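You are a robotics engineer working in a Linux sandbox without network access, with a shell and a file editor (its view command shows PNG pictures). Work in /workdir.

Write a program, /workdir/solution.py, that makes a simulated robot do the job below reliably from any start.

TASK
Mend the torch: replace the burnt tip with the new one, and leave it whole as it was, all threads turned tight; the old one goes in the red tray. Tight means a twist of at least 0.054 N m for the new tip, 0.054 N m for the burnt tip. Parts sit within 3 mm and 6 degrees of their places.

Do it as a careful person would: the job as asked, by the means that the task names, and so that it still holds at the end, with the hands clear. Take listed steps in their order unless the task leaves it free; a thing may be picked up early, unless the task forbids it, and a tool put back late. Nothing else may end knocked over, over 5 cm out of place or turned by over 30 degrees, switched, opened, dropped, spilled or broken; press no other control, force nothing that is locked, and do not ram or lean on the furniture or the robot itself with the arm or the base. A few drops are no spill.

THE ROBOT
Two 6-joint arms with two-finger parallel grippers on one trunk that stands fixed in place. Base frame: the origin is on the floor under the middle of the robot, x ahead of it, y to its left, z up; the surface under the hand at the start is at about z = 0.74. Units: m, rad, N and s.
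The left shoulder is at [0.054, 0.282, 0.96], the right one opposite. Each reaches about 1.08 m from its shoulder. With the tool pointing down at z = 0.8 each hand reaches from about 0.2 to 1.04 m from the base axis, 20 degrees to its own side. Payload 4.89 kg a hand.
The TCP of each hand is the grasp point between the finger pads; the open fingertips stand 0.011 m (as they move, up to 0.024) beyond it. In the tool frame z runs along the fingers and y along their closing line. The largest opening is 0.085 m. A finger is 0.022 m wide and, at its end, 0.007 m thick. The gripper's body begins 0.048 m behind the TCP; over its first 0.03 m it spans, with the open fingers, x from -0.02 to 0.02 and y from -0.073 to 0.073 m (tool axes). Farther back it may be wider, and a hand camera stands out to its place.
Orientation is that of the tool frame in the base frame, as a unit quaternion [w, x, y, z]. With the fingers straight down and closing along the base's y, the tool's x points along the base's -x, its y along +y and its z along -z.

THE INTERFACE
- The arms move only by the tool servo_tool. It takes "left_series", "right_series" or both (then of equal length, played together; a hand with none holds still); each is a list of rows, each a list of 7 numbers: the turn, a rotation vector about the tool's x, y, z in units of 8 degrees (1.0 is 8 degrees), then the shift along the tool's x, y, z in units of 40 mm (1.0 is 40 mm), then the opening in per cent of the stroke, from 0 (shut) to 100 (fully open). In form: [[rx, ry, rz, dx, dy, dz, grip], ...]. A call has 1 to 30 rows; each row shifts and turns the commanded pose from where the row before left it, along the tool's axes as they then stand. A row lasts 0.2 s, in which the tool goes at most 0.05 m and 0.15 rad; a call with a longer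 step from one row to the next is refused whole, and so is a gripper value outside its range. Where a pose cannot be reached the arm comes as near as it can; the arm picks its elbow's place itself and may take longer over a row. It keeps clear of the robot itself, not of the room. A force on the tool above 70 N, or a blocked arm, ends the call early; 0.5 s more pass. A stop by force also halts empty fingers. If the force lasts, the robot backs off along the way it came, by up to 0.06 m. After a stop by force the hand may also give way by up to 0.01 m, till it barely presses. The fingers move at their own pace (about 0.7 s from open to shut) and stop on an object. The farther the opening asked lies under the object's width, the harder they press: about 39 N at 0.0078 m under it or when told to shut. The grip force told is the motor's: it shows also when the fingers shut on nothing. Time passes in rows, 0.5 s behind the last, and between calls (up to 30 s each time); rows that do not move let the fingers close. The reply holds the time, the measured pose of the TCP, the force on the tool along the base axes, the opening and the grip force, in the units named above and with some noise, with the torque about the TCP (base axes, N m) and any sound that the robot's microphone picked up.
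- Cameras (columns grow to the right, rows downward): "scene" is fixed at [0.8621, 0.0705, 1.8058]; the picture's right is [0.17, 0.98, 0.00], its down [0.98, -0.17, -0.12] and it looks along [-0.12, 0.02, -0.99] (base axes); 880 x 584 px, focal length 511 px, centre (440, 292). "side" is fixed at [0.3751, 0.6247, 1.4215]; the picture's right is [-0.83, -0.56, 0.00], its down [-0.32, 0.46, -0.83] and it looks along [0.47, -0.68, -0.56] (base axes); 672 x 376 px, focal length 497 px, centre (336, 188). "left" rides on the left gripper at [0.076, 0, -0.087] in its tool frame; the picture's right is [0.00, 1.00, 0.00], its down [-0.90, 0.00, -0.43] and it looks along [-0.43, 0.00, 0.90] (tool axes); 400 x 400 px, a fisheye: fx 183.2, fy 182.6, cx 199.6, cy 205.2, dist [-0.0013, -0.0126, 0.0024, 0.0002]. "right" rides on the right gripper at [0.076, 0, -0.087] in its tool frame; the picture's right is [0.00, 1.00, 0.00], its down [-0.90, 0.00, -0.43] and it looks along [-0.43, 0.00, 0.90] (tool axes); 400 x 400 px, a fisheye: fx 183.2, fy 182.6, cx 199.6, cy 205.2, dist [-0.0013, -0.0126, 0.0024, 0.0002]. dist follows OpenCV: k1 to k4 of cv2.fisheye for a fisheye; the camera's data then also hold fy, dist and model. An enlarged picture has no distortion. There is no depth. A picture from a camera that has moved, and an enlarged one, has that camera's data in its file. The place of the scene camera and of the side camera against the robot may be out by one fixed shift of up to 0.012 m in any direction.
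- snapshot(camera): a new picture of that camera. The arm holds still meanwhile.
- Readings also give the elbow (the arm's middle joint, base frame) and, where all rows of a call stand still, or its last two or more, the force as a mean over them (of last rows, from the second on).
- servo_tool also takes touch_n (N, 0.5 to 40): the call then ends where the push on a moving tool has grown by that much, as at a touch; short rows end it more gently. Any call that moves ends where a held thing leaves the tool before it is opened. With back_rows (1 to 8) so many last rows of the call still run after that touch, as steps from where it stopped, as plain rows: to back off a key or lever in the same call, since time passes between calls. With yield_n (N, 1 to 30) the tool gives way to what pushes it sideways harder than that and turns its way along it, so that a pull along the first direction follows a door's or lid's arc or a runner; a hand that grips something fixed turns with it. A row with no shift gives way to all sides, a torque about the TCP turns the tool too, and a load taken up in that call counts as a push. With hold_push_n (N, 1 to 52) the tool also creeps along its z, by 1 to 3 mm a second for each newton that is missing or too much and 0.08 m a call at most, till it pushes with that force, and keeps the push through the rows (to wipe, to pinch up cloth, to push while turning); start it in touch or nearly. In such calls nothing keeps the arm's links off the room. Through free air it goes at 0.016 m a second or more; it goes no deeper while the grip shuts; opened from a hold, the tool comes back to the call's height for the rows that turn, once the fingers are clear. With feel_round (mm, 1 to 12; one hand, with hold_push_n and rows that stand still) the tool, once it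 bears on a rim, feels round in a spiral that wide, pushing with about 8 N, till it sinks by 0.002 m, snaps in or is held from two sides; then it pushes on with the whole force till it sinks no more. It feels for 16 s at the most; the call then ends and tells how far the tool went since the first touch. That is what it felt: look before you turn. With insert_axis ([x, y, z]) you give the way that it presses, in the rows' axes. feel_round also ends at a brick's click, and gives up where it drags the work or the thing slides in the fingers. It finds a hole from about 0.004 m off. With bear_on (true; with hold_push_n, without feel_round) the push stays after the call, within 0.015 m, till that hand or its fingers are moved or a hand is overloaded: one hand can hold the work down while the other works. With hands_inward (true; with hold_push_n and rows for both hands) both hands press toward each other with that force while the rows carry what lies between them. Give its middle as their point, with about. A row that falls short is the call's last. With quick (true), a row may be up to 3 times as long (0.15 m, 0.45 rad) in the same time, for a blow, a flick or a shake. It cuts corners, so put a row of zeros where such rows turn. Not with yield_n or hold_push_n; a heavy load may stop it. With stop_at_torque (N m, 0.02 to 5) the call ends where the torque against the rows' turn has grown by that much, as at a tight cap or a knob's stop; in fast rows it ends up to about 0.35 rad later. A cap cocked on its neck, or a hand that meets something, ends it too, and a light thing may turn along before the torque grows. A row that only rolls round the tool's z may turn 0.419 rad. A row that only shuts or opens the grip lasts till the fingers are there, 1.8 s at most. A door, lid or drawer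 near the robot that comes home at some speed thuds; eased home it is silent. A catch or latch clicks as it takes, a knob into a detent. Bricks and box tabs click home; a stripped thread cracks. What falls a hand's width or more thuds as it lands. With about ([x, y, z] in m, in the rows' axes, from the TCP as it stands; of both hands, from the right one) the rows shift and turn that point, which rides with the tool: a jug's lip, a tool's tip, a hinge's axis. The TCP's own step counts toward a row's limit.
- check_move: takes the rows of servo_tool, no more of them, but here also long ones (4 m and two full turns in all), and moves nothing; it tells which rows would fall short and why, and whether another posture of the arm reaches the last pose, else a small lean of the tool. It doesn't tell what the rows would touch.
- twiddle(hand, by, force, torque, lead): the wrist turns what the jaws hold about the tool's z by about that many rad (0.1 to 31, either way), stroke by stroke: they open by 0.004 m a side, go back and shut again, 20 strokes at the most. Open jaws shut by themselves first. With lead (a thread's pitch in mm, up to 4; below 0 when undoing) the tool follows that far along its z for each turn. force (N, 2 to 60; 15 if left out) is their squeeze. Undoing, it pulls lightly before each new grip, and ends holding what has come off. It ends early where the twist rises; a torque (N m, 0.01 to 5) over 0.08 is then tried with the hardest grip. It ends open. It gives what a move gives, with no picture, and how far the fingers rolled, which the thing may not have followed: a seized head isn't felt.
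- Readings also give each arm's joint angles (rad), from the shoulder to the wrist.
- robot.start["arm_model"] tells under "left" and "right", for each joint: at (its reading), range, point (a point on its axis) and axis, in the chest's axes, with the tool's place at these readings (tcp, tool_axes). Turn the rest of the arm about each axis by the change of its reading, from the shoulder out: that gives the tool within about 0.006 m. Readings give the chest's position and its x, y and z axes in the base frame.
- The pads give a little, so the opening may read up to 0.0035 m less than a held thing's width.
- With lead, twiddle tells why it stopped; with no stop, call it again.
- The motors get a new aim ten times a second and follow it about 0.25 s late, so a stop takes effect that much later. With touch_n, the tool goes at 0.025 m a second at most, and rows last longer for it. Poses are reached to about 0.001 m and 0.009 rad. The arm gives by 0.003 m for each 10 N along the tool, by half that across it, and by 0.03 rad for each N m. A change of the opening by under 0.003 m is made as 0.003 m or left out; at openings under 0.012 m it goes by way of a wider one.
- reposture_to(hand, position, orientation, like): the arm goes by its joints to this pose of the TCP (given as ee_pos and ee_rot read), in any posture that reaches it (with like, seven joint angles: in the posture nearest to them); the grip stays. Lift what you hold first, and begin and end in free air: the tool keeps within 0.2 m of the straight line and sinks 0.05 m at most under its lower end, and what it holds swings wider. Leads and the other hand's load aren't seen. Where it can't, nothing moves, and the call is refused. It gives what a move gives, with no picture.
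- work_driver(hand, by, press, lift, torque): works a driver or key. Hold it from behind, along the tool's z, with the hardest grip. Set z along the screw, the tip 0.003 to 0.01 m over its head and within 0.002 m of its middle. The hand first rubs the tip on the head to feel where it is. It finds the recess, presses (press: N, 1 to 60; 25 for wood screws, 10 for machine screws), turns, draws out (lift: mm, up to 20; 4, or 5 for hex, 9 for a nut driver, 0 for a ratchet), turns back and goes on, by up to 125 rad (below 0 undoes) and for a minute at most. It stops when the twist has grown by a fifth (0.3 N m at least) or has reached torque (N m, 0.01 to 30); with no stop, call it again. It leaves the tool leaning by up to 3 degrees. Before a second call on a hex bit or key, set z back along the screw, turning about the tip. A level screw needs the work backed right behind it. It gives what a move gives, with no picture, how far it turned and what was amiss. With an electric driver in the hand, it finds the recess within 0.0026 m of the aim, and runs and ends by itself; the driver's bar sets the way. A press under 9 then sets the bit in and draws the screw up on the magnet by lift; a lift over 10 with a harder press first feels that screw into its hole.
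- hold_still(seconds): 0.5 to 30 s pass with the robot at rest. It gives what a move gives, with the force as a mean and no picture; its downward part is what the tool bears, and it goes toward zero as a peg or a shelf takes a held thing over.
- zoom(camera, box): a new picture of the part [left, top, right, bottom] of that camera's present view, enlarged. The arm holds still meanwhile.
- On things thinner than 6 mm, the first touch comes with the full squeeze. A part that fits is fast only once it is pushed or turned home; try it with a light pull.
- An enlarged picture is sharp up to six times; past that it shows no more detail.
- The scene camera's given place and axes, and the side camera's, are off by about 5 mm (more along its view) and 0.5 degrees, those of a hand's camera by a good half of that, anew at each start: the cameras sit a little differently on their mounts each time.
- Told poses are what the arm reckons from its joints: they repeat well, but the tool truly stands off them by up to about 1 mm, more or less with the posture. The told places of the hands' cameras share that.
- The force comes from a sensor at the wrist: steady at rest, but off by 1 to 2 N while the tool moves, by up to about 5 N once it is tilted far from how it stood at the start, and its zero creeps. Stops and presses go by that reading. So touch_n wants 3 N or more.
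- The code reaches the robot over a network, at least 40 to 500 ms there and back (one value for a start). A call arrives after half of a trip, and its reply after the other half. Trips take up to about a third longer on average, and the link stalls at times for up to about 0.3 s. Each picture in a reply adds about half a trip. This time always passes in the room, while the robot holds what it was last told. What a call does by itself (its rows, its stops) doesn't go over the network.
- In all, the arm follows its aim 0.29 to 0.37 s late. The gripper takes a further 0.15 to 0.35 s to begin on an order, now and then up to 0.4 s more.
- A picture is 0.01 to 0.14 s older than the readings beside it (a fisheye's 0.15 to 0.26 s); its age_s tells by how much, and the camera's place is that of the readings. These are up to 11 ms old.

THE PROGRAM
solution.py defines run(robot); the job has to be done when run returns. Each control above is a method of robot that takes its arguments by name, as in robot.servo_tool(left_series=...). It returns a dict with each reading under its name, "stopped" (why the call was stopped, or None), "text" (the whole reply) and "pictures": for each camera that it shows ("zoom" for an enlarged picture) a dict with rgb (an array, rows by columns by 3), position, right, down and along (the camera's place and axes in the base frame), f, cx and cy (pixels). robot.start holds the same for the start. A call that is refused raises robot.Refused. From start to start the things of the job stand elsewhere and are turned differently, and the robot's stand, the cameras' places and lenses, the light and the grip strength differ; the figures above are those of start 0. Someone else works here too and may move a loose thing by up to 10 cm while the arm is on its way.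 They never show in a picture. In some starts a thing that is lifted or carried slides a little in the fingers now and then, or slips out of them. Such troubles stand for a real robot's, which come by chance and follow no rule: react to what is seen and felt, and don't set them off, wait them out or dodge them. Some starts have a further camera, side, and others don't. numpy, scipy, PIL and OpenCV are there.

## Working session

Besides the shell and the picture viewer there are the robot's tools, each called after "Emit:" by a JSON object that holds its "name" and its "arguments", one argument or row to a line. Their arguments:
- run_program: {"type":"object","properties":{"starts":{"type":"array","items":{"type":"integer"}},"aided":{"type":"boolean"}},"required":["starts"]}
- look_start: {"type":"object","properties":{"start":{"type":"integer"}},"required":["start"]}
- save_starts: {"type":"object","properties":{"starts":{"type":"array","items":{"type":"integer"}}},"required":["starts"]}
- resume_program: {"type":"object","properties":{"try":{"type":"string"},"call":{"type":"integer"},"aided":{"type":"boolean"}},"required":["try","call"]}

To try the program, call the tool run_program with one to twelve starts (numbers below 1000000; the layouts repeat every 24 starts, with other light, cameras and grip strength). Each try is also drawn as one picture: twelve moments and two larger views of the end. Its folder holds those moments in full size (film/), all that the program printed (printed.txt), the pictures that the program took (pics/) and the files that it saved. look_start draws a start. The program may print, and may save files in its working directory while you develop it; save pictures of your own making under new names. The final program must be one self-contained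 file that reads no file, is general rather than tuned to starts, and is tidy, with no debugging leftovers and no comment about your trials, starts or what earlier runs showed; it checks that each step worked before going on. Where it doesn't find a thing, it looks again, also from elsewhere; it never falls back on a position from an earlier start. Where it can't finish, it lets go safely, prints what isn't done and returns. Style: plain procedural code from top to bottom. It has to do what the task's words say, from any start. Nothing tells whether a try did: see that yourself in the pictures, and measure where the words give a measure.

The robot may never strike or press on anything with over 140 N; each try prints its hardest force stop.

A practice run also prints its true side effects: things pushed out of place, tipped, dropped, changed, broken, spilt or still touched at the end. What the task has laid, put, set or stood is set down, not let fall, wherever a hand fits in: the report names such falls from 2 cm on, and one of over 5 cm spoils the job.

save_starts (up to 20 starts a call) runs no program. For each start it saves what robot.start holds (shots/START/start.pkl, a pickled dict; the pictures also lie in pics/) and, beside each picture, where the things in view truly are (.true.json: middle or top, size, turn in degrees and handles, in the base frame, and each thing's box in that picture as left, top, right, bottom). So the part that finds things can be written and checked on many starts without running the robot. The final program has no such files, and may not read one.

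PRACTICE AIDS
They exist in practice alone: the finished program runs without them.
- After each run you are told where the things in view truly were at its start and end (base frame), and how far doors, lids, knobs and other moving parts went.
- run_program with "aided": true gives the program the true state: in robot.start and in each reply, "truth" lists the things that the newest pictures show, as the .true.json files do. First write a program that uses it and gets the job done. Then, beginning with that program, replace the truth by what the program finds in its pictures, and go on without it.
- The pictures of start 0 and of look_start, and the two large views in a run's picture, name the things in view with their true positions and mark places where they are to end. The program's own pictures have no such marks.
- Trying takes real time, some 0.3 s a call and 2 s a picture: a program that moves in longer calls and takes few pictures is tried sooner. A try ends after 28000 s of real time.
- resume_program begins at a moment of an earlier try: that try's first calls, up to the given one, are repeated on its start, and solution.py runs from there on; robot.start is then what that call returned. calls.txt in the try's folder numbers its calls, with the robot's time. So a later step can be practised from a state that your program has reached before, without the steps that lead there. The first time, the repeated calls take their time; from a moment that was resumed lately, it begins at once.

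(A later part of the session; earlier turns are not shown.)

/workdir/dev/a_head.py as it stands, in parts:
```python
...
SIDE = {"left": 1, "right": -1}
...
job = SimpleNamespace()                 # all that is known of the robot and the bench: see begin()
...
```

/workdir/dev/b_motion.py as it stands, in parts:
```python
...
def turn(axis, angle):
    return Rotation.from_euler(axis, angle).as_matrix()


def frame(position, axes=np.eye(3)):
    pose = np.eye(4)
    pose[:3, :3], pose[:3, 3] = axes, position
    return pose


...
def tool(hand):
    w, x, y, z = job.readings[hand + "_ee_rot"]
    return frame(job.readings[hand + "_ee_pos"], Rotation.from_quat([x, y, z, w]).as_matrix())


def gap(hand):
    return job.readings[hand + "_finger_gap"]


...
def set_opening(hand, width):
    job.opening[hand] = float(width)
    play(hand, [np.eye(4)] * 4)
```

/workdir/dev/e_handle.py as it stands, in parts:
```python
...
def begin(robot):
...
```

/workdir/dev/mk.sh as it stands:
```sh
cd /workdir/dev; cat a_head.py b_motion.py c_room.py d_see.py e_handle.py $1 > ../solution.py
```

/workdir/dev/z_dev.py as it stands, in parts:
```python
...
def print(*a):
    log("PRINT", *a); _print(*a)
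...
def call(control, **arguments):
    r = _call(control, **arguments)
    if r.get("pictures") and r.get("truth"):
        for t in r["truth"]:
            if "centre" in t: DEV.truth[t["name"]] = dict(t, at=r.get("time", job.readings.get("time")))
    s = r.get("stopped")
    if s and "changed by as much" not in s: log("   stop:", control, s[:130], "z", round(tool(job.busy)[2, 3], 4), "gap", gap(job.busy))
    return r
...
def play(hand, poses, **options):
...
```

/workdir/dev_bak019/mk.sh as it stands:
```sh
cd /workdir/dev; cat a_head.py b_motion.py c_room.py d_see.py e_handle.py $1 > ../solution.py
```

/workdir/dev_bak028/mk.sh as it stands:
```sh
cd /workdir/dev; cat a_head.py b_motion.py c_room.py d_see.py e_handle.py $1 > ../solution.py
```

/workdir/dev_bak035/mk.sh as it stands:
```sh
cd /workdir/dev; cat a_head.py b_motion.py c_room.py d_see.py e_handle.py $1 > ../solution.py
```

View /tmp/a.png

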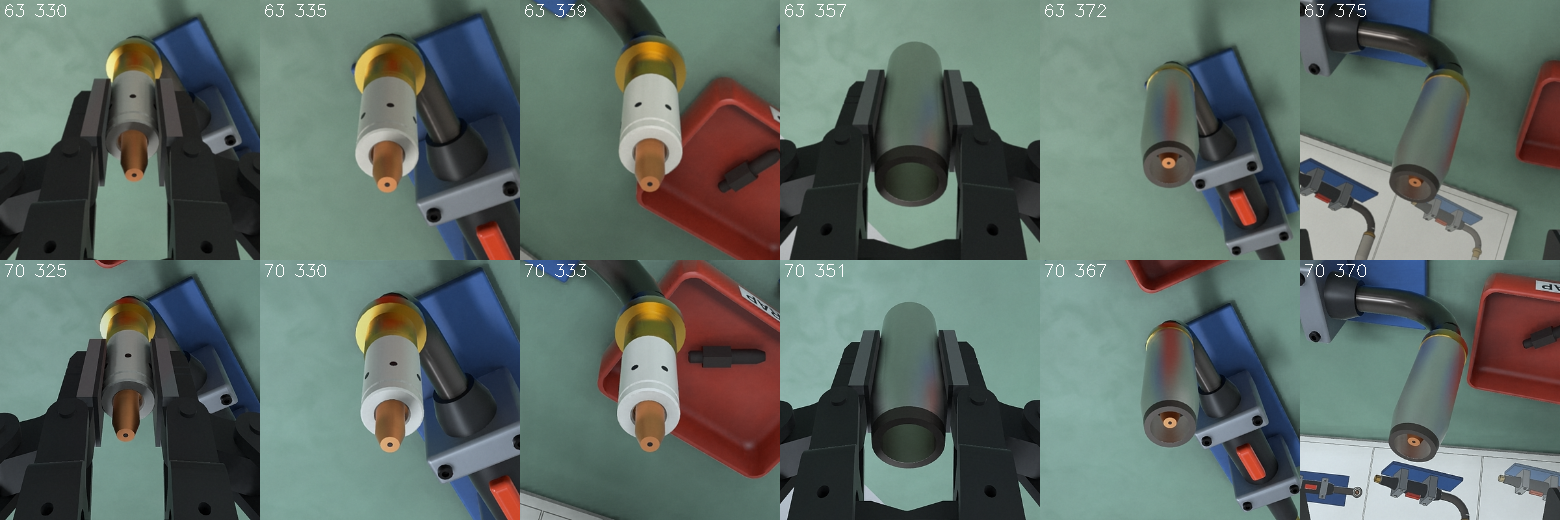

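Emit:
{"name": "run_program", "arguments": {
  "starts": [72,73,74,75,76,77,78,79,80,81,82,83]
}}

```text
start 72: the program ran to its end; ended at 1532 s after 613 calls; force stops 0; side effects: none; picture: runs/037_start72/film.png
truly, at the start (base frame, m): gas diffuser middle [0.785, 0.02, 0.87], turned -90.0 degrees; new tip middle [0.817, 0.053, 0.746], turned -54.0 degrees; torch shroud middle [0.785, 0.02, 0.87], turned -90.0 degrees; burnt tip middle [0.785, 0.02, 0.879], turned -90.0 degrees; red tray top [0.809, 0.172, 0.744], turned 93.0 degrees; round bush middle [0.775, 0.26, 0.759], turned -90.0 degrees
truly, at the end (base frame, m): gas diffuser middle [0.785, 0.02, 0.87], turned -74.0 degrees; new tip middle [0.785, 0.02, 0.879], turned 146.0 degrees; torch shroud middle [0.785, 0.02, 0.87], turned 44.0 degrees; burnt tip middle [0.804, 0.173, 0.75], turned 6.0 degrees; red tray top [0.809, 0.172, 0.744], turned 93.0 degrees
Trying again: the shroud is no longer in the fingers
Trying again: the left arm did not get where it was sent (stopped in row 3 (left hand): the held thing left the tool; the commanded pose is now the measured one)
Trying again: the left arm did not get where it was sent (stopped in row 4 (left hand): the held thing left the tool; the commanded pose is now the measured one)
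Trying again: the left arm did not get where it was sent (stopped in row 7 (left hand): the held thing left the tool; the commanded pose is now the measured one)
Trying again: the left arm did not get where it was sent (stopped in row 21 (left hand): the held thing left the tool; the commanded pose is now the measured one)
Trying again: the left arm did not get where it was sent (stopped in row 30 (left hand): the held thing left the tool; the commanded pose is now the measured one)
Trying again: the shroud is no longer in the fingers
The torch is mended.

start 73: the program ran to its end; ended at 946 s after 355 calls; force stops 0; side effects: none; picture: runs/037_start73/film.png
truly, at the start (base frame, m): gas diffuser middle [0.785, -0.03, 0.87], turned -90.0 degrees; new tip middle [0.678, 0.101, 0.746], turned 5.0 degrees; torch shroud middle [0.785, -0.03, 0.87], turned -90.0 degrees; burnt tip middle [0.785, -0.03, 0.879], turned -90.0 degrees; red tray top [0.854, 0.026, 0.744], turned -99.0 degrees
truly, at the end (base frame, m): gas diffuser middle [0.785, -0.03, 0.87], turned -60.0 degrees; new tip middle [0.785, -0.03, 0.879], turned 154.0 degrees; torch shroud middle [0.785, -0.03, 0.87], turned -90.0 degrees; burnt tip middle [0.866, 0.027, 0.75], turned -162.0 degrees; red tray top [0.854, 0.026, 0.744], turned -99.0 degrees
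The torch is mended.

start 74: the program ran to its end; ended at 955 s after 353 calls; force stops 0; side effects: none; picture: runs/037_start74/film.png
truly, at the start (base frame, m): new tip middle [0.721, -0.09, 0.754], turned -162.0 degrees; torch shroud middle [0.685, -0.03, 0.87], turned -90.0 degrees; red tray top [0.763, 0.041, 0.744], turned -144.0 degrees; round bush middle [0.675, 0.21, 0.759], turned -90.0 degrees
truly, at the end (base frame, m): new tip middle [0.685, -0.03, 0.879], turned 150.0 degrees; torch shroud middle [0.685, -0.03, 0.87], turned -91.0 degrees; burnt tip middle [0.764, 0.044, 0.75], turned 141.0 degrees; red tray top [0.763, 0.041, 0.744], turned -144.0 degrees
The torch is mended.

start 75: the program ran to its end; ended at 888 s after 326 calls; force stops 0; side effects: none; picture: runs/037_start75/film.png
truly, at the start (base frame, m): new tip middle [0.674, 0.058, 0.746], turned -110.0 degrees; torch shroud middle [0.835, 0.02, 0.87], turned -90.0 degrees; red tray top [0.887, 0.109, 0.744], turned -5.0 degrees
truly, at the end (base frame, m): gas diffuser middle [0.835, 0.02, 0.87], turned -72.0 degrees; new tip middle [0.835, 0.02, 0.879], turned 125.0 degrees; torch shroud middle [0.835, 0.02, 0.87], turned -90.0 degrees; burnt tip middle [0.881, 0.109, 0.75], turned -132.0 degrees; red tray top [0.887, 0.109, 0.744], turned -5.0 degrees
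The torch is mended.

start 76: the program ran to its end; ended at 1017 s after 361 calls; force stops 0; side effects: none; picture: runs/037_start76/film.png
truly, at the start (base frame, m): new tip middle [0.583, 0.091, 0.746], turned 22.0 degrees; torch shroud middle [0.585, 0.07, 0.87], turned -90.0 degrees; red tray top [0.47, 0.214, 0.744], turned 91.0 degrees; leaflet middle [0.863, -0.036, 0.873], turned -93.0 degrees; upright square tube middle [0.695, 0.395, 0.785], turned -90.0 degrees; square end piece middle [0.595, 0.395, 0.75], turned -90.0 degrees; round bush middle [0.575, 0.31, 0.759], turned -90.0 degrees; round bush middle [0.635, 0.31, 0.759], turned -90.0 degrees
truly, at the end (base frame, m): gas diffuser middle [0.585, 0.07, 0.87], turned -90.0 degrees; new tip middle [0.585, 0.07, 0.879], turned 75.0 degrees; torch shroud middle [0.585, 0.07, 0.87], turned -90.0 degrees; burnt tip middle [0.46, 0.224, 0.75], turned -30.0 degrees; red tray top [0.47, 0.214, 0.744], turned 91.0 degrees; red tray middle [0.47, 0.214, 0.755], turned 91.0 degrees; round bush middle [0.575, 0.31, 0.759], turned -90.0 degrees
The torch is mended.

start 77: the program ran to its end; ended at 964 s after 355 calls; force stops 0; side effects: none; picture: runs/037_start77/film.png
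truly, at the start (base frame, m): new tip middle [0.736, -0.065, 0.75], turned 140.0 degrees; torch shroud middle [0.785, 0.02, 0.87], turned -90.0 degrees; burnt tip middle [0.785, 0.02, 0.879], turned -90.0 degrees; red tray top [0.813, 0.158, 0.744], turned 92.0 degrees
truly, at the end (base frame, m): new tip middle [0.785, 0.02, 0.879], turned -120.0 degrees; torch shroud middle [0.785, 0.02, 0.87], turned -91.0 degrees; burnt tip middle [0.808, 0.163, 0.75], turned 56.0 degrees; red tray top [0.813, 0.158, 0.744], turned 92.0 degrees
The torch is mended.

start 78: the program ran to its end; ended at 1029 s after 367 calls; force stops 0; side effects: none; picture: runs/037_start78/film.png
truly, at the start (base frame, m): new tip middle [0.875, -0.02, 0.754], turned -10.0 degrees; torch shroud middle [0.835, 0.07, 0.87], turned -90.0 degrees; red tray top [0.895, 0.19, 0.744], turned -90.0 degrees
truly, at the end (base frame, m): gas diffuser middle [0.834, 0.07, 0.87], turned -89.0 degrees; new tip middle [0.835, 0.07, 0.879], turned 164.0 degrees; torch shroud middle [0.835, 0.07, 0.87], turned -60.0 degrees; burnt tip middle [0.894, 0.195, 0.75], turned 16.0 degrees; red tray top [0.895, 0.19, 0.744], turned -90.0 degrees
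The torch is mended.

start 79: the program ran to its end; ended at 1097 s after 401 calls; force stops 0; side effects: none; picture: runs/037_start79/film.png
truly, at the start (base frame, m): new tip middle [0.599, 0.053, 0.746], turned 9.0 degrees; torch shroud middle [0.785, 0.02, 0.87], turned -90.0 degrees; burnt tip middle [0.785, 0.02, 0.879], turned -90.0 degrees; red tray top [0.87, 0.071, 0.744], turned 161.0 degrees
truly, at the end (base frame, m): gas diffuser middle [0.785, 0.02, 0.87], turned -78.0 degrees; new tip middle [0.785, 0.02, 0.879], turned 90.0 degrees; torch shroud middle [0.785, 0.02, 0.869], turned 83.0 degrees; burnt tip middle [0.884, 0.073, 0.75], turned 0.0 degrees; red tray top [0.87, 0.071, 0.744], turned 161.0 degrees
Trying again: the left arm did not get where it was sent (stopped in row 11 (left hand): the held thing left the tool; the commanded pose is now the measured one)
The torch is mended.

start 80: the program ran to its end; ended at 864 s after 335 calls; force stops 0; side effects: none; picture: runs/037_start80/film.png
truly, at the start (base frame, m): new tip middle [0.692, 0.081, 0.746], turned 79.0 degrees; torch shroud middle [0.835, 0.07, 0.87], turned -90.0 degrees; red tray top [0.908, 0.14, 0.744], turned 146.0 degrees
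truly, at the end (base frame, m): gas diffuser middle [0.836, 0.069, 0.87], turned -91.0 degrees; new tip middle [0.835, 0.07, 0.879], turned -90.0 degrees; torch shroud middle [0.835, 0.07, 0.869], turned -90.0 degrees; burnt tip middle [0.919, 0.144, 0.75], turned 21.0 degrees; red tray top [0.908, 0.14, 0.744], turned 146.0 degrees
The torch is mended.

start 81: the program ran to its end; ended at 989 s after 352 calls; force stops 0; side effects: none; picture: runs/037_start81/film.png
truly, at the start (base frame, m): gas diffuser middle [0.835, 0.12, 0.87], turned -90.0 degrees; new tip middle [0.89, 0.131, 0.746], turned -95.0 degrees; torch shroud middle [0.835, 0.12, 0.87], turned -90.0 degrees; burnt tip middle [0.835, 0.12, 0.879], turned -90.0 degrees; red tray top [0.895, 0.24, 0.744], turned -90.0 degrees
truly, at the end (base frame, m): gas diffuser middle [0.835, 0.12, 0.87], turned -67.0 degrees; new tip middle [0.835, 0.12, 0.879], turned 121.0 degrees; torch shroud middle [0.835, 0.119, 0.87], turned -61.0 degrees; burnt tip middle [0.891, 0.235, 0.75], turned -14.0 degrees; red tray top [0.895, 0.24, 0.744], turned -90.0 degrees
The torch is mended.

start 82: the program ran to its end; ended at 994 s after 358 calls; force stops 0; side effects: none; picture: runs/037_start82/film.png
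truly, at the start (base frame, m): new tip middle [0.703, 0.044, 0.746], turned -1.0 degrees; torch shroud middle [0.835, -0.03, 0.87], turned -90.0 degrees; burnt tip middle [0.835, -0.03, 0.879], turned -90.0 degrees; red tray top [0.895, 0.09, 0.744], turned -90.0 degrees; round bush middle [0.825, 0.21, 0.759], turned -90.0 degrees
truly, at the end (base frame, m): new tip middle [0.835, -0.03, 0.879], turned 150.0 degrees; torch shroud middle [0.835, -0.031, 0.87], turned -90.0 degrees; burnt tip middle [0.886, 0.109, 0.75], turned 7.0 degrees; red tray top [0.895, 0.09, 0.744], turned -90.0 degrees
The torch is mended.

start 83: the program ran to its end; ended at 949 s after 355 calls; force stops 0; side effects: none; picture: runs/037_start83/film.png
truly, at the start (base frame, m): new tip middle [0.759, -0.07, 0.746], turned 94.0 degrees; torch shroud middle [0.835, -0.03, 0.87], turned -90.0 degrees; burnt tip middle [0.835, -0.03, 0.879], turned -90.0 degrees; red tray top [0.895, 0.09, 0.744], turned -90.0 degrees; round bush middle [0.825, 0.21, 0.759], turned -90.0 degrees
truly, at the end (base frame, m): new tip middle [0.835, -0.03, 0.879], turned 150.0 degrees; torch shroud middle [0.835, -0.03, 0.869], turned -90.0 degrees; burnt tip middle [0.891, 0.086, 0.75], turned -69.0 degrees; red tray top [0.895, 0.09, 0.744], turned -90.0 degrees
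The torch is mended.
```

```bash
cd /workdir; python3 - <<'E'
import cv2,glob,numpy as np
def sheet(fs,cols,w,out):
    ims=[cv2.resize(cv2.imread(f),(w,w),interpolation=cv2.INTER_AREA) for f in fs]
    for im,f in zip(ims,fs): cv2.putText(im,f"{f.split('start')[1][:2]} {f[-12:-9]}",(2,12),0,0.42,(255,255,255),1)
    while len(ims)%cols: ims.append(ims[0]*0)
    cv2.imwrite(out,np.vstack([np.hstack(ims[i:i+cols]) for i in range(0,len(ims),cols)]))
f=sorted(glob.glob('/workdir/runs/037_start72/pics/*_zoom.png')); print(len(f))
sheet(f[6:],13,124,'/tmp/a.png')
fs=[]
for s in (74,77,82):
    f=sorted(glob.glob(f'/workdir/runs/037_start{s}/pics/*_zoom.png'))[-12:]; fs+=[f[i] for i in (1,2,10,11)]
f=sorted(glob.glob('/workdir/runs/037_start79/pics/*_zoom.png')); print(len(f))
sheet(fs+f[14:30]+f[-32:],12,130,'/tmp/b.png')
E
```

```text
115
78
```

View /tmp/a.png

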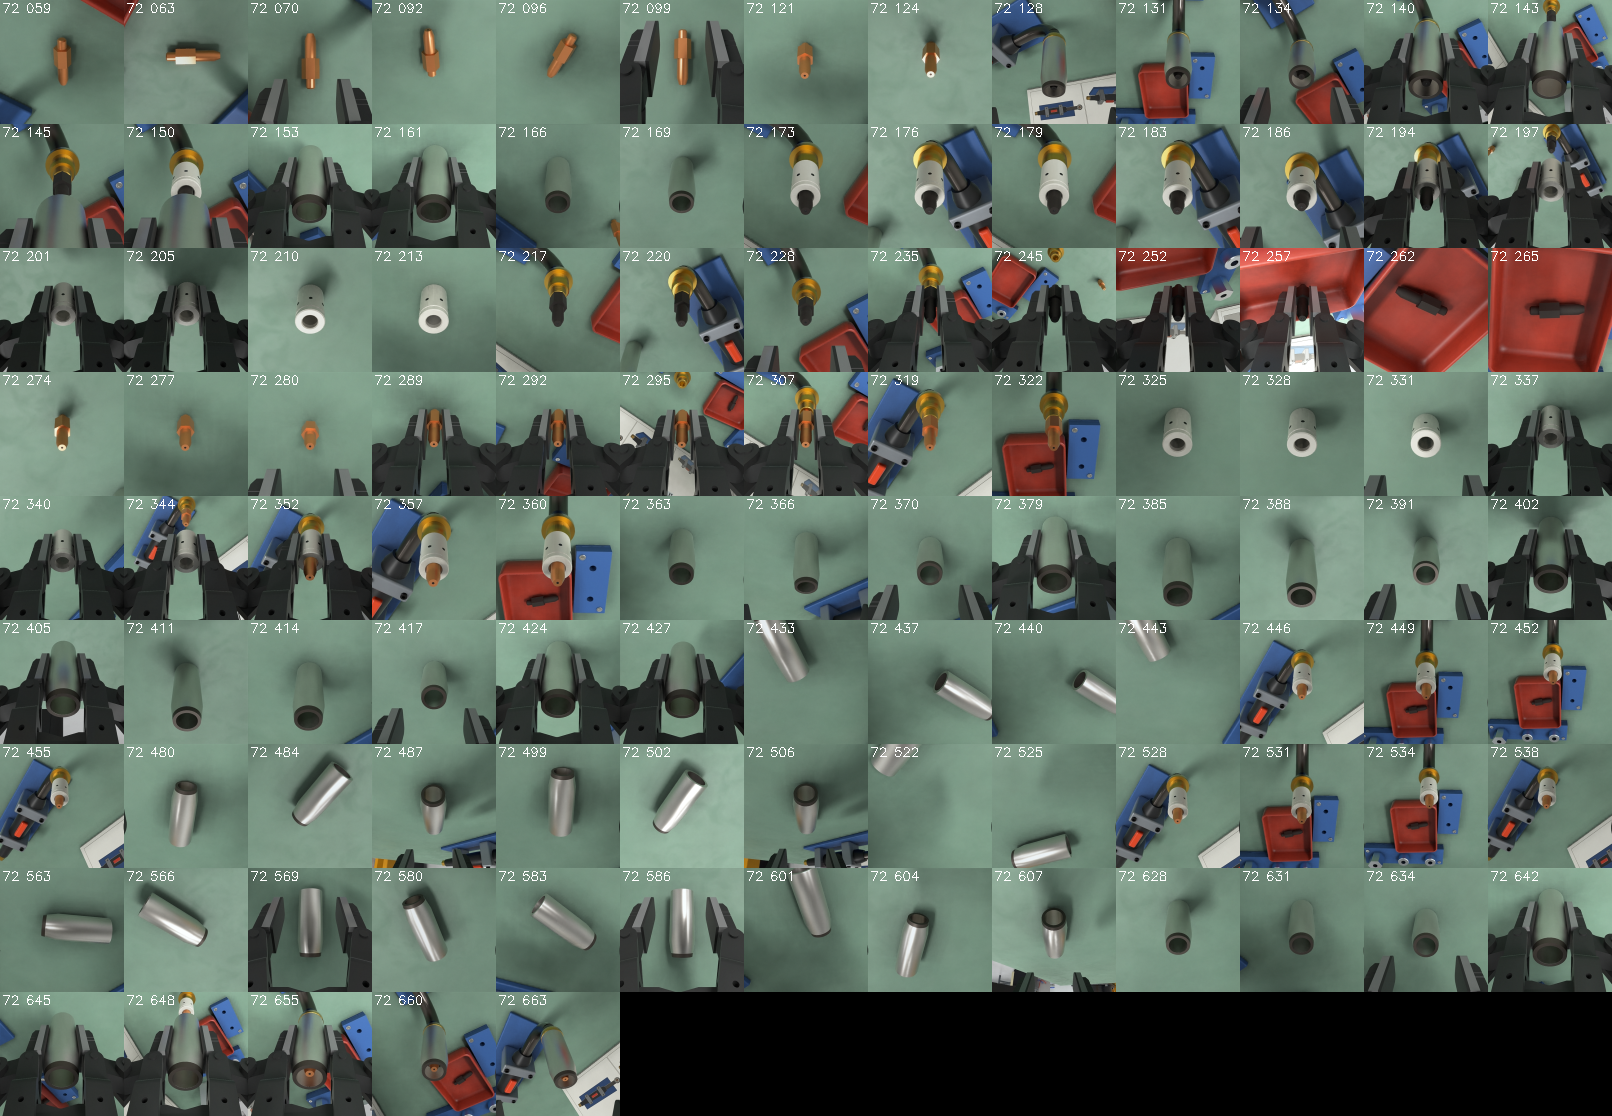

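View /tmp/b.png

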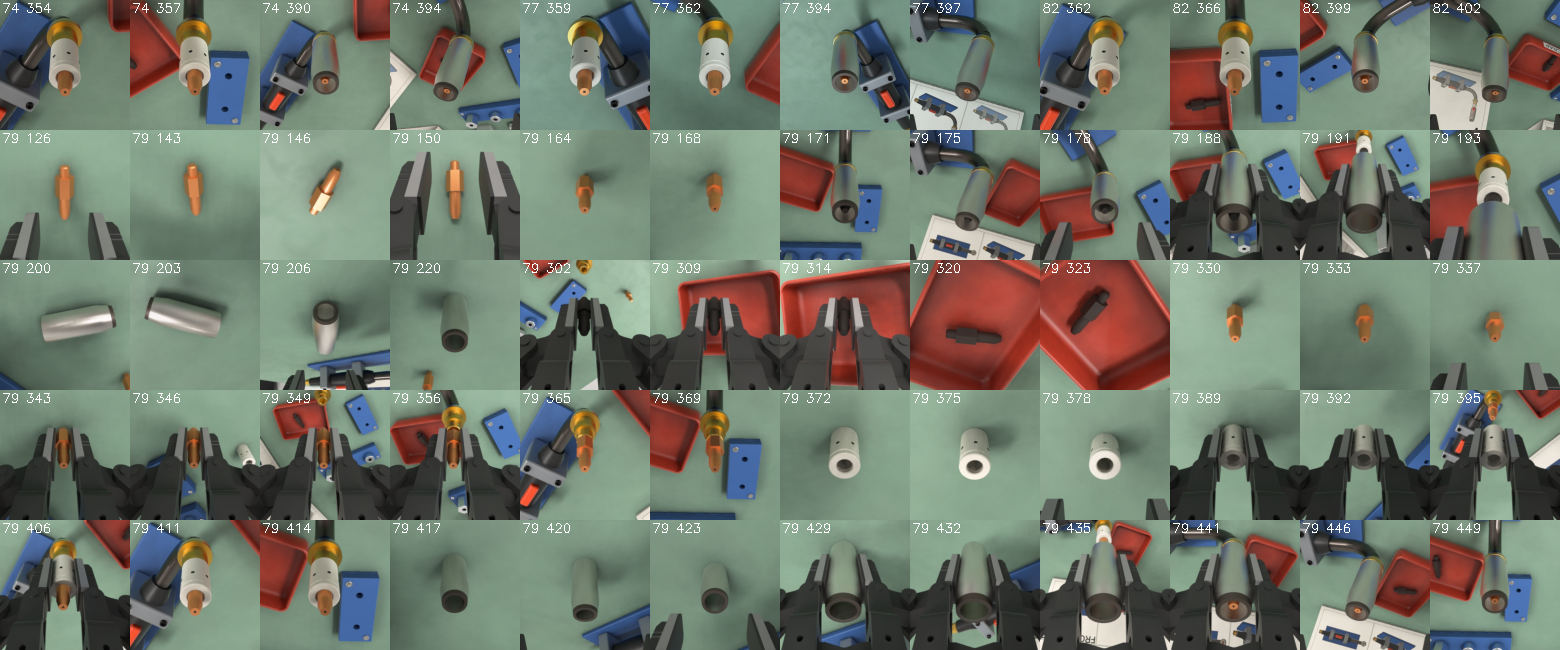

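```bash
cd /workdir; cp solution.py /tmp/final_solution.py; md5sum solution.py; cat dev/x2.py dev/x3.py; for s in 72 74 81 83; do echo == $s; grep twiddle runs/037_start$s/calls.txt | tr '\n' ';'; echo; done; cat runs/037_start72/pics/379_zoom.json | head -c 700; echo; awk '$1>=318 && $1<=352' runs/037_start72/calls.txt | tr '\n' ';'
```

```text
501324a4cfb370db198b0356c9b11f41  solution.py

np.set_printoptions(precision=1, suppress=True, linewidth=200)
def run(robot):
    hand = "left"
    job.robot, job.readings = robot, robot.start
    job.opening = dict.fromkeys(SIDE, STROKE); job.opening[hand] = 0.0; job.busy = hand
    print(job.readings.get("left_grip_force"))
    r = call("hold_still", seconds=4); print(gap(hand), r["left_grip_force"], r["left_contact_force"])
    home = tool(hand)
    for step in (0.005, 0.02, 0.03, 0.04, 0.04, 0.04):
        for goal in (shifted(home, 0.12 * UP), home):
            s = move(hand, goal, step); print(step, s and s[:60], job.readings["time"], gap(hand), job.readings["left_grip_force"])
            if s: return

np.set_printoptions(precision=3, suppress=True, linewidth=200)
def run(robot):
    job.robot, job.readings = robot, robot.start
    hand = min(SIDE, key=lambda h: tool(h)[2, 3])
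    job.opening = dict.fromkeys(SIDE, STROKE); job.opening[hand] = 0.0; job.busy = hand
    print(robot.start["text"][:400])
    tq = lambda: call("hold_still", seconds=1)[hand + "_ft_torque"][2]
    zero = np.mean([tq() for _ in range(4)]); set_opening(hand, 0); home = tool(hand); out = []
    print("zero", zero, "gripped", [tq() for _ in range(3)], gap(hand))
    for k in range(22):
        play(hand, [np.eye(4), frame([0, 0, 0], turn("z", -0.012))])
        out.append((round(difference(home, tool(hand))[1][2], 3), round(tq() - zero, 3)))
    print([tuple(map(float, o)) for o in out])
== 72
202 516.5 s twiddle;206 578.4 s twiddle;269 763.3 s twiddle;273 800.7 s twiddle;
== 74
207 532.4 s twiddle;211 580.9 s twiddle;271 751.2 s twiddle;274 799.7 s twiddle;
== 81
200 516.7 s twiddle;203 579.8 s twiddle;263 764.9 s twiddle;267 813.6 s twiddle;
== 83
208 525.0 s twiddle;211 572.2 s twiddle;271 754.5 s twiddle;274 791.6 s twiddle;
{"position": [0.5648, -0.053, 0.8687], "right": [0.5004, 0.8657, 0.0042], "down": [0.7807, -0.4534, 0.4299], "along": [0.3741, -0.2118, -0.9029], "f": 434.8, "cx": 206.9, "cy": 67.7, "age_s": 0.217}
318 881.7 s zoom;319 886.9 s servo_tool;320 887.0 s snapshot;321 887.3 s zoom;322 893.3 s servo_tool;323 893.4 s snapshot;324 893.6 s zoom;325 901.4 s servo_tool;326 901.5 s snapshot;327 901.6 s zoom;328 905.4 s servo_tool;329 906.2 s servo_tool;330 908.7 s servo_tool;331 909.6 s servo_tool;332 910.4 s servo_tool;333 911.3 s servo_tool;334 913.0 s servo_tool;335 913.0 s snapshot;336 913.2 s zoom;337 916.8 s servo_tool;338 918.9 s servo_tool;339 919.8 s servo_tool;340 922.8 s servo_tool;341 922.8 s snapshot;342 923.1 s zoom;343 929.3 s servo_tool;344 929.4 s snapshot;345 929.6 s zoom;346 936.5 s servo_tool;347 936.6 s snapshot;348 936.7 s zoom;349 940.5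 s servo_tool;350 941.3 s servo_tool;351 942.2 s servo_tool;352 944.5 s servo_tool;
```

```bash
cd /workdir; cat > dev/x6.py <<'E'

def run(robot):
    begin(robot)
    hand = job.busy = min(SIDE, key=lambda h: tool(h)[2, 3]); job.opening[hand] = 0.0
    if gap(hand) > 0.025 and job.readings[hand + "_grip_force"] > 10:
        print("tcp", tool(hand)[:3, 3].round(4), "gap", gap(hand), "grip force", job.readings[hand + "_grip_force"]); return
    print(robot.start["stopped"])
    tq = lambda: call("hold_still", seconds=1)[hand + "_ft_torque"][2]
    zero = np.mean([tq() for _ in range(4)]); set_opening(hand, 0); out = []
    for k in range(16):
        play(hand, [np.eye(4), frame([0, 0, 0], turn("z", -0.012))]); out.append(round(float(tq() - zero), 3))
    print(out)
E
sh dev/mk.sh x6.py
```

```text
(no output)
```

Emit:
{"name": "resume_program", "arguments": {
  "try": "037_start72",
  "call": 334
}}

```text
start 72: the program ran to its end; ended at 913 s after 0 calls; force stops 0; side effects: torch nozzle is still touched; picture: runs/038_start72/film.png
truly, at the start (base frame, m): gas diffuser middle [0.785, 0.02, 0.87], turned -90.0 degrees; new tip middle [0.817, 0.053, 0.746], turned -54.0 degrees; torch shroud middle [0.785, 0.02, 0.87], turned -90.0 degrees; burnt tip middle [0.785, 0.02, 0.879], turned -90.0 degrees; red tray top [0.809, 0.172, 0.744], turned 93.0 degrees; round bush middle [0.775, 0.26, 0.759], turned -90.0 degrees
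truly, at the end (base frame, m): gas diffuser middle [0.785, 0.02, 0.87], turned -72.0 degrees; new tip middle [0.785, 0.02, 0.879], turned 146.0 degrees; torch shroud middle [0.631, -0.09, 0.775], turned -90.0 degrees; burnt tip middle [0.804, 0.173, 0.75], turned 6.0 degrees; red tray top [0.809, 0.172, 0.744], turned 93.0 degrees; red tray middle [0.809, 0.172, 0.755], turned 93.0 degrees; round bush middle [0.775, 0.26, 0.759], turned -90.0 degrees; round bush middle [0.835, 0.26, 0.759], turned -90.0 degrees; hexagon boss middle [0.895, 0.26, 0.764], turned -90.0 degrees
tcp [ 0.6308 -0.0907  0.782 ] gap 0.0268 grip force 39.4
```

Emit:
{"name": "resume_program", "arguments": {
  "try": "037_start81",
  "call": 267
}}

```text
start 81: the program ran to its end; ended at 866 s after 37 calls; force stops 0; side effects: torch tip new is still touched; picture: runs/039_start81/film.png
truly, at the start (base frame, m): gas diffuser middle [0.835, 0.12, 0.87], turned -90.0 degrees; new tip middle [0.89, 0.131, 0.746], turned -95.0 degrees; torch shroud middle [0.835, 0.12, 0.87], turned -90.0 degrees; burnt tip middle [0.835, 0.12, 0.879], turned -90.0 degrees; red tray top [0.895, 0.24, 0.744], turned -90.0 degrees
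truly, at the end (base frame, m): gas diffuser middle [0.66, 0.239, 0.757], turned -68.0 degrees; new tip middle [0.835, 0.12, 0.879], turned 128.0 degrees; torch shroud middle [0.688, 0.0, 0.774], turned -90.0 degrees; burnt tip middle [0.891, 0.235, 0.75], turned -14.0 degrees; red tray top [0.895, 0.24, 0.744], turned -90.0 degrees; red tray middle [0.895, 0.24, 0.755], turned -90.0 degrees; round bush middle [0.825, 0.36, 0.759], turned -90.0 degrees; round bush middle [0.885, 0.36, 0.759], turned -90.0 degrees; hexagon boss middle [0.945, 0.36, 0.764], turned -90.0 degrees; leaflet middle [1.136, 0.046, 0.873], turned -93.0 degrees; square end piece middle [0.845, 0.445, 0.75], turned -90.0 degrees; upright square tube middle [0.945, 0.445, 0.785], turned -90.0 degrees
the twist at the wrist rose to the torque asked for
[0.105, -0.005, -0.025, -0.045, -0.055, -0.045, -0.065, -0.095, -0.085, -0.095, -0.095, -0.095, -0.105, -0.085, -0.105, -0.075]
```

Emit:
{"name": "resume_program", "arguments": {
  "try": "037_start83",
  "call": 274
}}

```text
start 83: the program ran to its end; ended at 841 s after 37 calls; force stops 0; side effects: torch tip new is still touched; picture: runs/040_start83/film.png
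truly, at the start (base frame, m): new tip middle [0.759, -0.07, 0.746], turned 94.0 degrees; torch shroud middle [0.835, -0.03, 0.87], turned -90.0 degrees; burnt tip middle [0.835, -0.03, 0.879], turned -90.0 degrees; red tray top [0.895, 0.09, 0.744], turned -90.0 degrees; round bush middle [0.825, 0.21, 0.759], turned -90.0 degrees
truly, at the end (base frame, m): gas diffuser middle [0.691, -0.181, 0.757], turned -91.0 degrees; new tip middle [0.835, -0.03, 0.879], turned 157.0 degrees; torch shroud middle [0.661, 0.059, 0.774], turned -90.0 degrees; burnt tip middle [0.891, 0.086, 0.75], turned -69.0 degrees; red tray top [0.895, 0.09, 0.744], turned -90.0 degrees; red tray middle [0.895, 0.09, 0.755], turned -90.0 degrees; round bush middle [0.825, 0.21, 0.759], turned -90.0 degrees; round bush middle [0.885, 0.21, 0.759], turned -90.0 degrees; leaflet middle [1.113, -0.065, 0.873], turned -81.0 degrees; hexagon boss middle [0.945, 0.21, 0.764], turned -90.0 degrees; square end piece middle [0.845, 0.295, 0.75], turned -90.0 degrees; upright square tube middle [0.945, 0.295, 0.785], turned -90.0 degrees
the twist at the wrist rose to the torque asked for
[0.07, 0.01, -0.01, -0.06, -0.06, -0.06, -0.09, -0.08, -0.08, -0.1, -0.09, -0.09, -0.11, -0.09, -0.1, -0.09]
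```

```bash
cd /workdir; sh dev/mk.sh; cmp solution.py /tmp/final_solution.py && md5sum solution.py; python3 -c "import runpy; print(runpy.run_path('/workdir/solution.py')['run'])"; tail -22 solution.py
```

```text
501324a4cfb370db198b0356c9b11f41  solution.py
<function run at 0x7faa7ed30720>
        part.skin = skin(part)


def run(robot):
    begin(robot)
    shroud, diffuser, burnt_tip, new_tip = job.parts
    steps = [("stand the new tip on end", new_tip, stands_ready, stand_aside),
             ("take the shroud off", shroud, bares_diffuser, take_shroud_off),
             ("take the diffuser off", diffuser, stands_ready, stand_aside),
             ("unscrew the burnt tip and lay it in the red tray", burnt_tip, in_tray, discard),
             ("screw the new tip in tight", new_tip, seated, install),
             ("put the diffuser back", diffuser, seated, install),
             ("put the shroud back", shroud, seated, install)]
    try:
        find_things(shroud, new_tip)
        while steps:
            achieve(*steps[0][1:])
            steps.pop(0)
        print("The torch is mended.")
    except Trouble as trouble:
        print(f"Stopped: {trouble}. Not done:", "; ".join(step[0] for step in steps))
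    finish()
```

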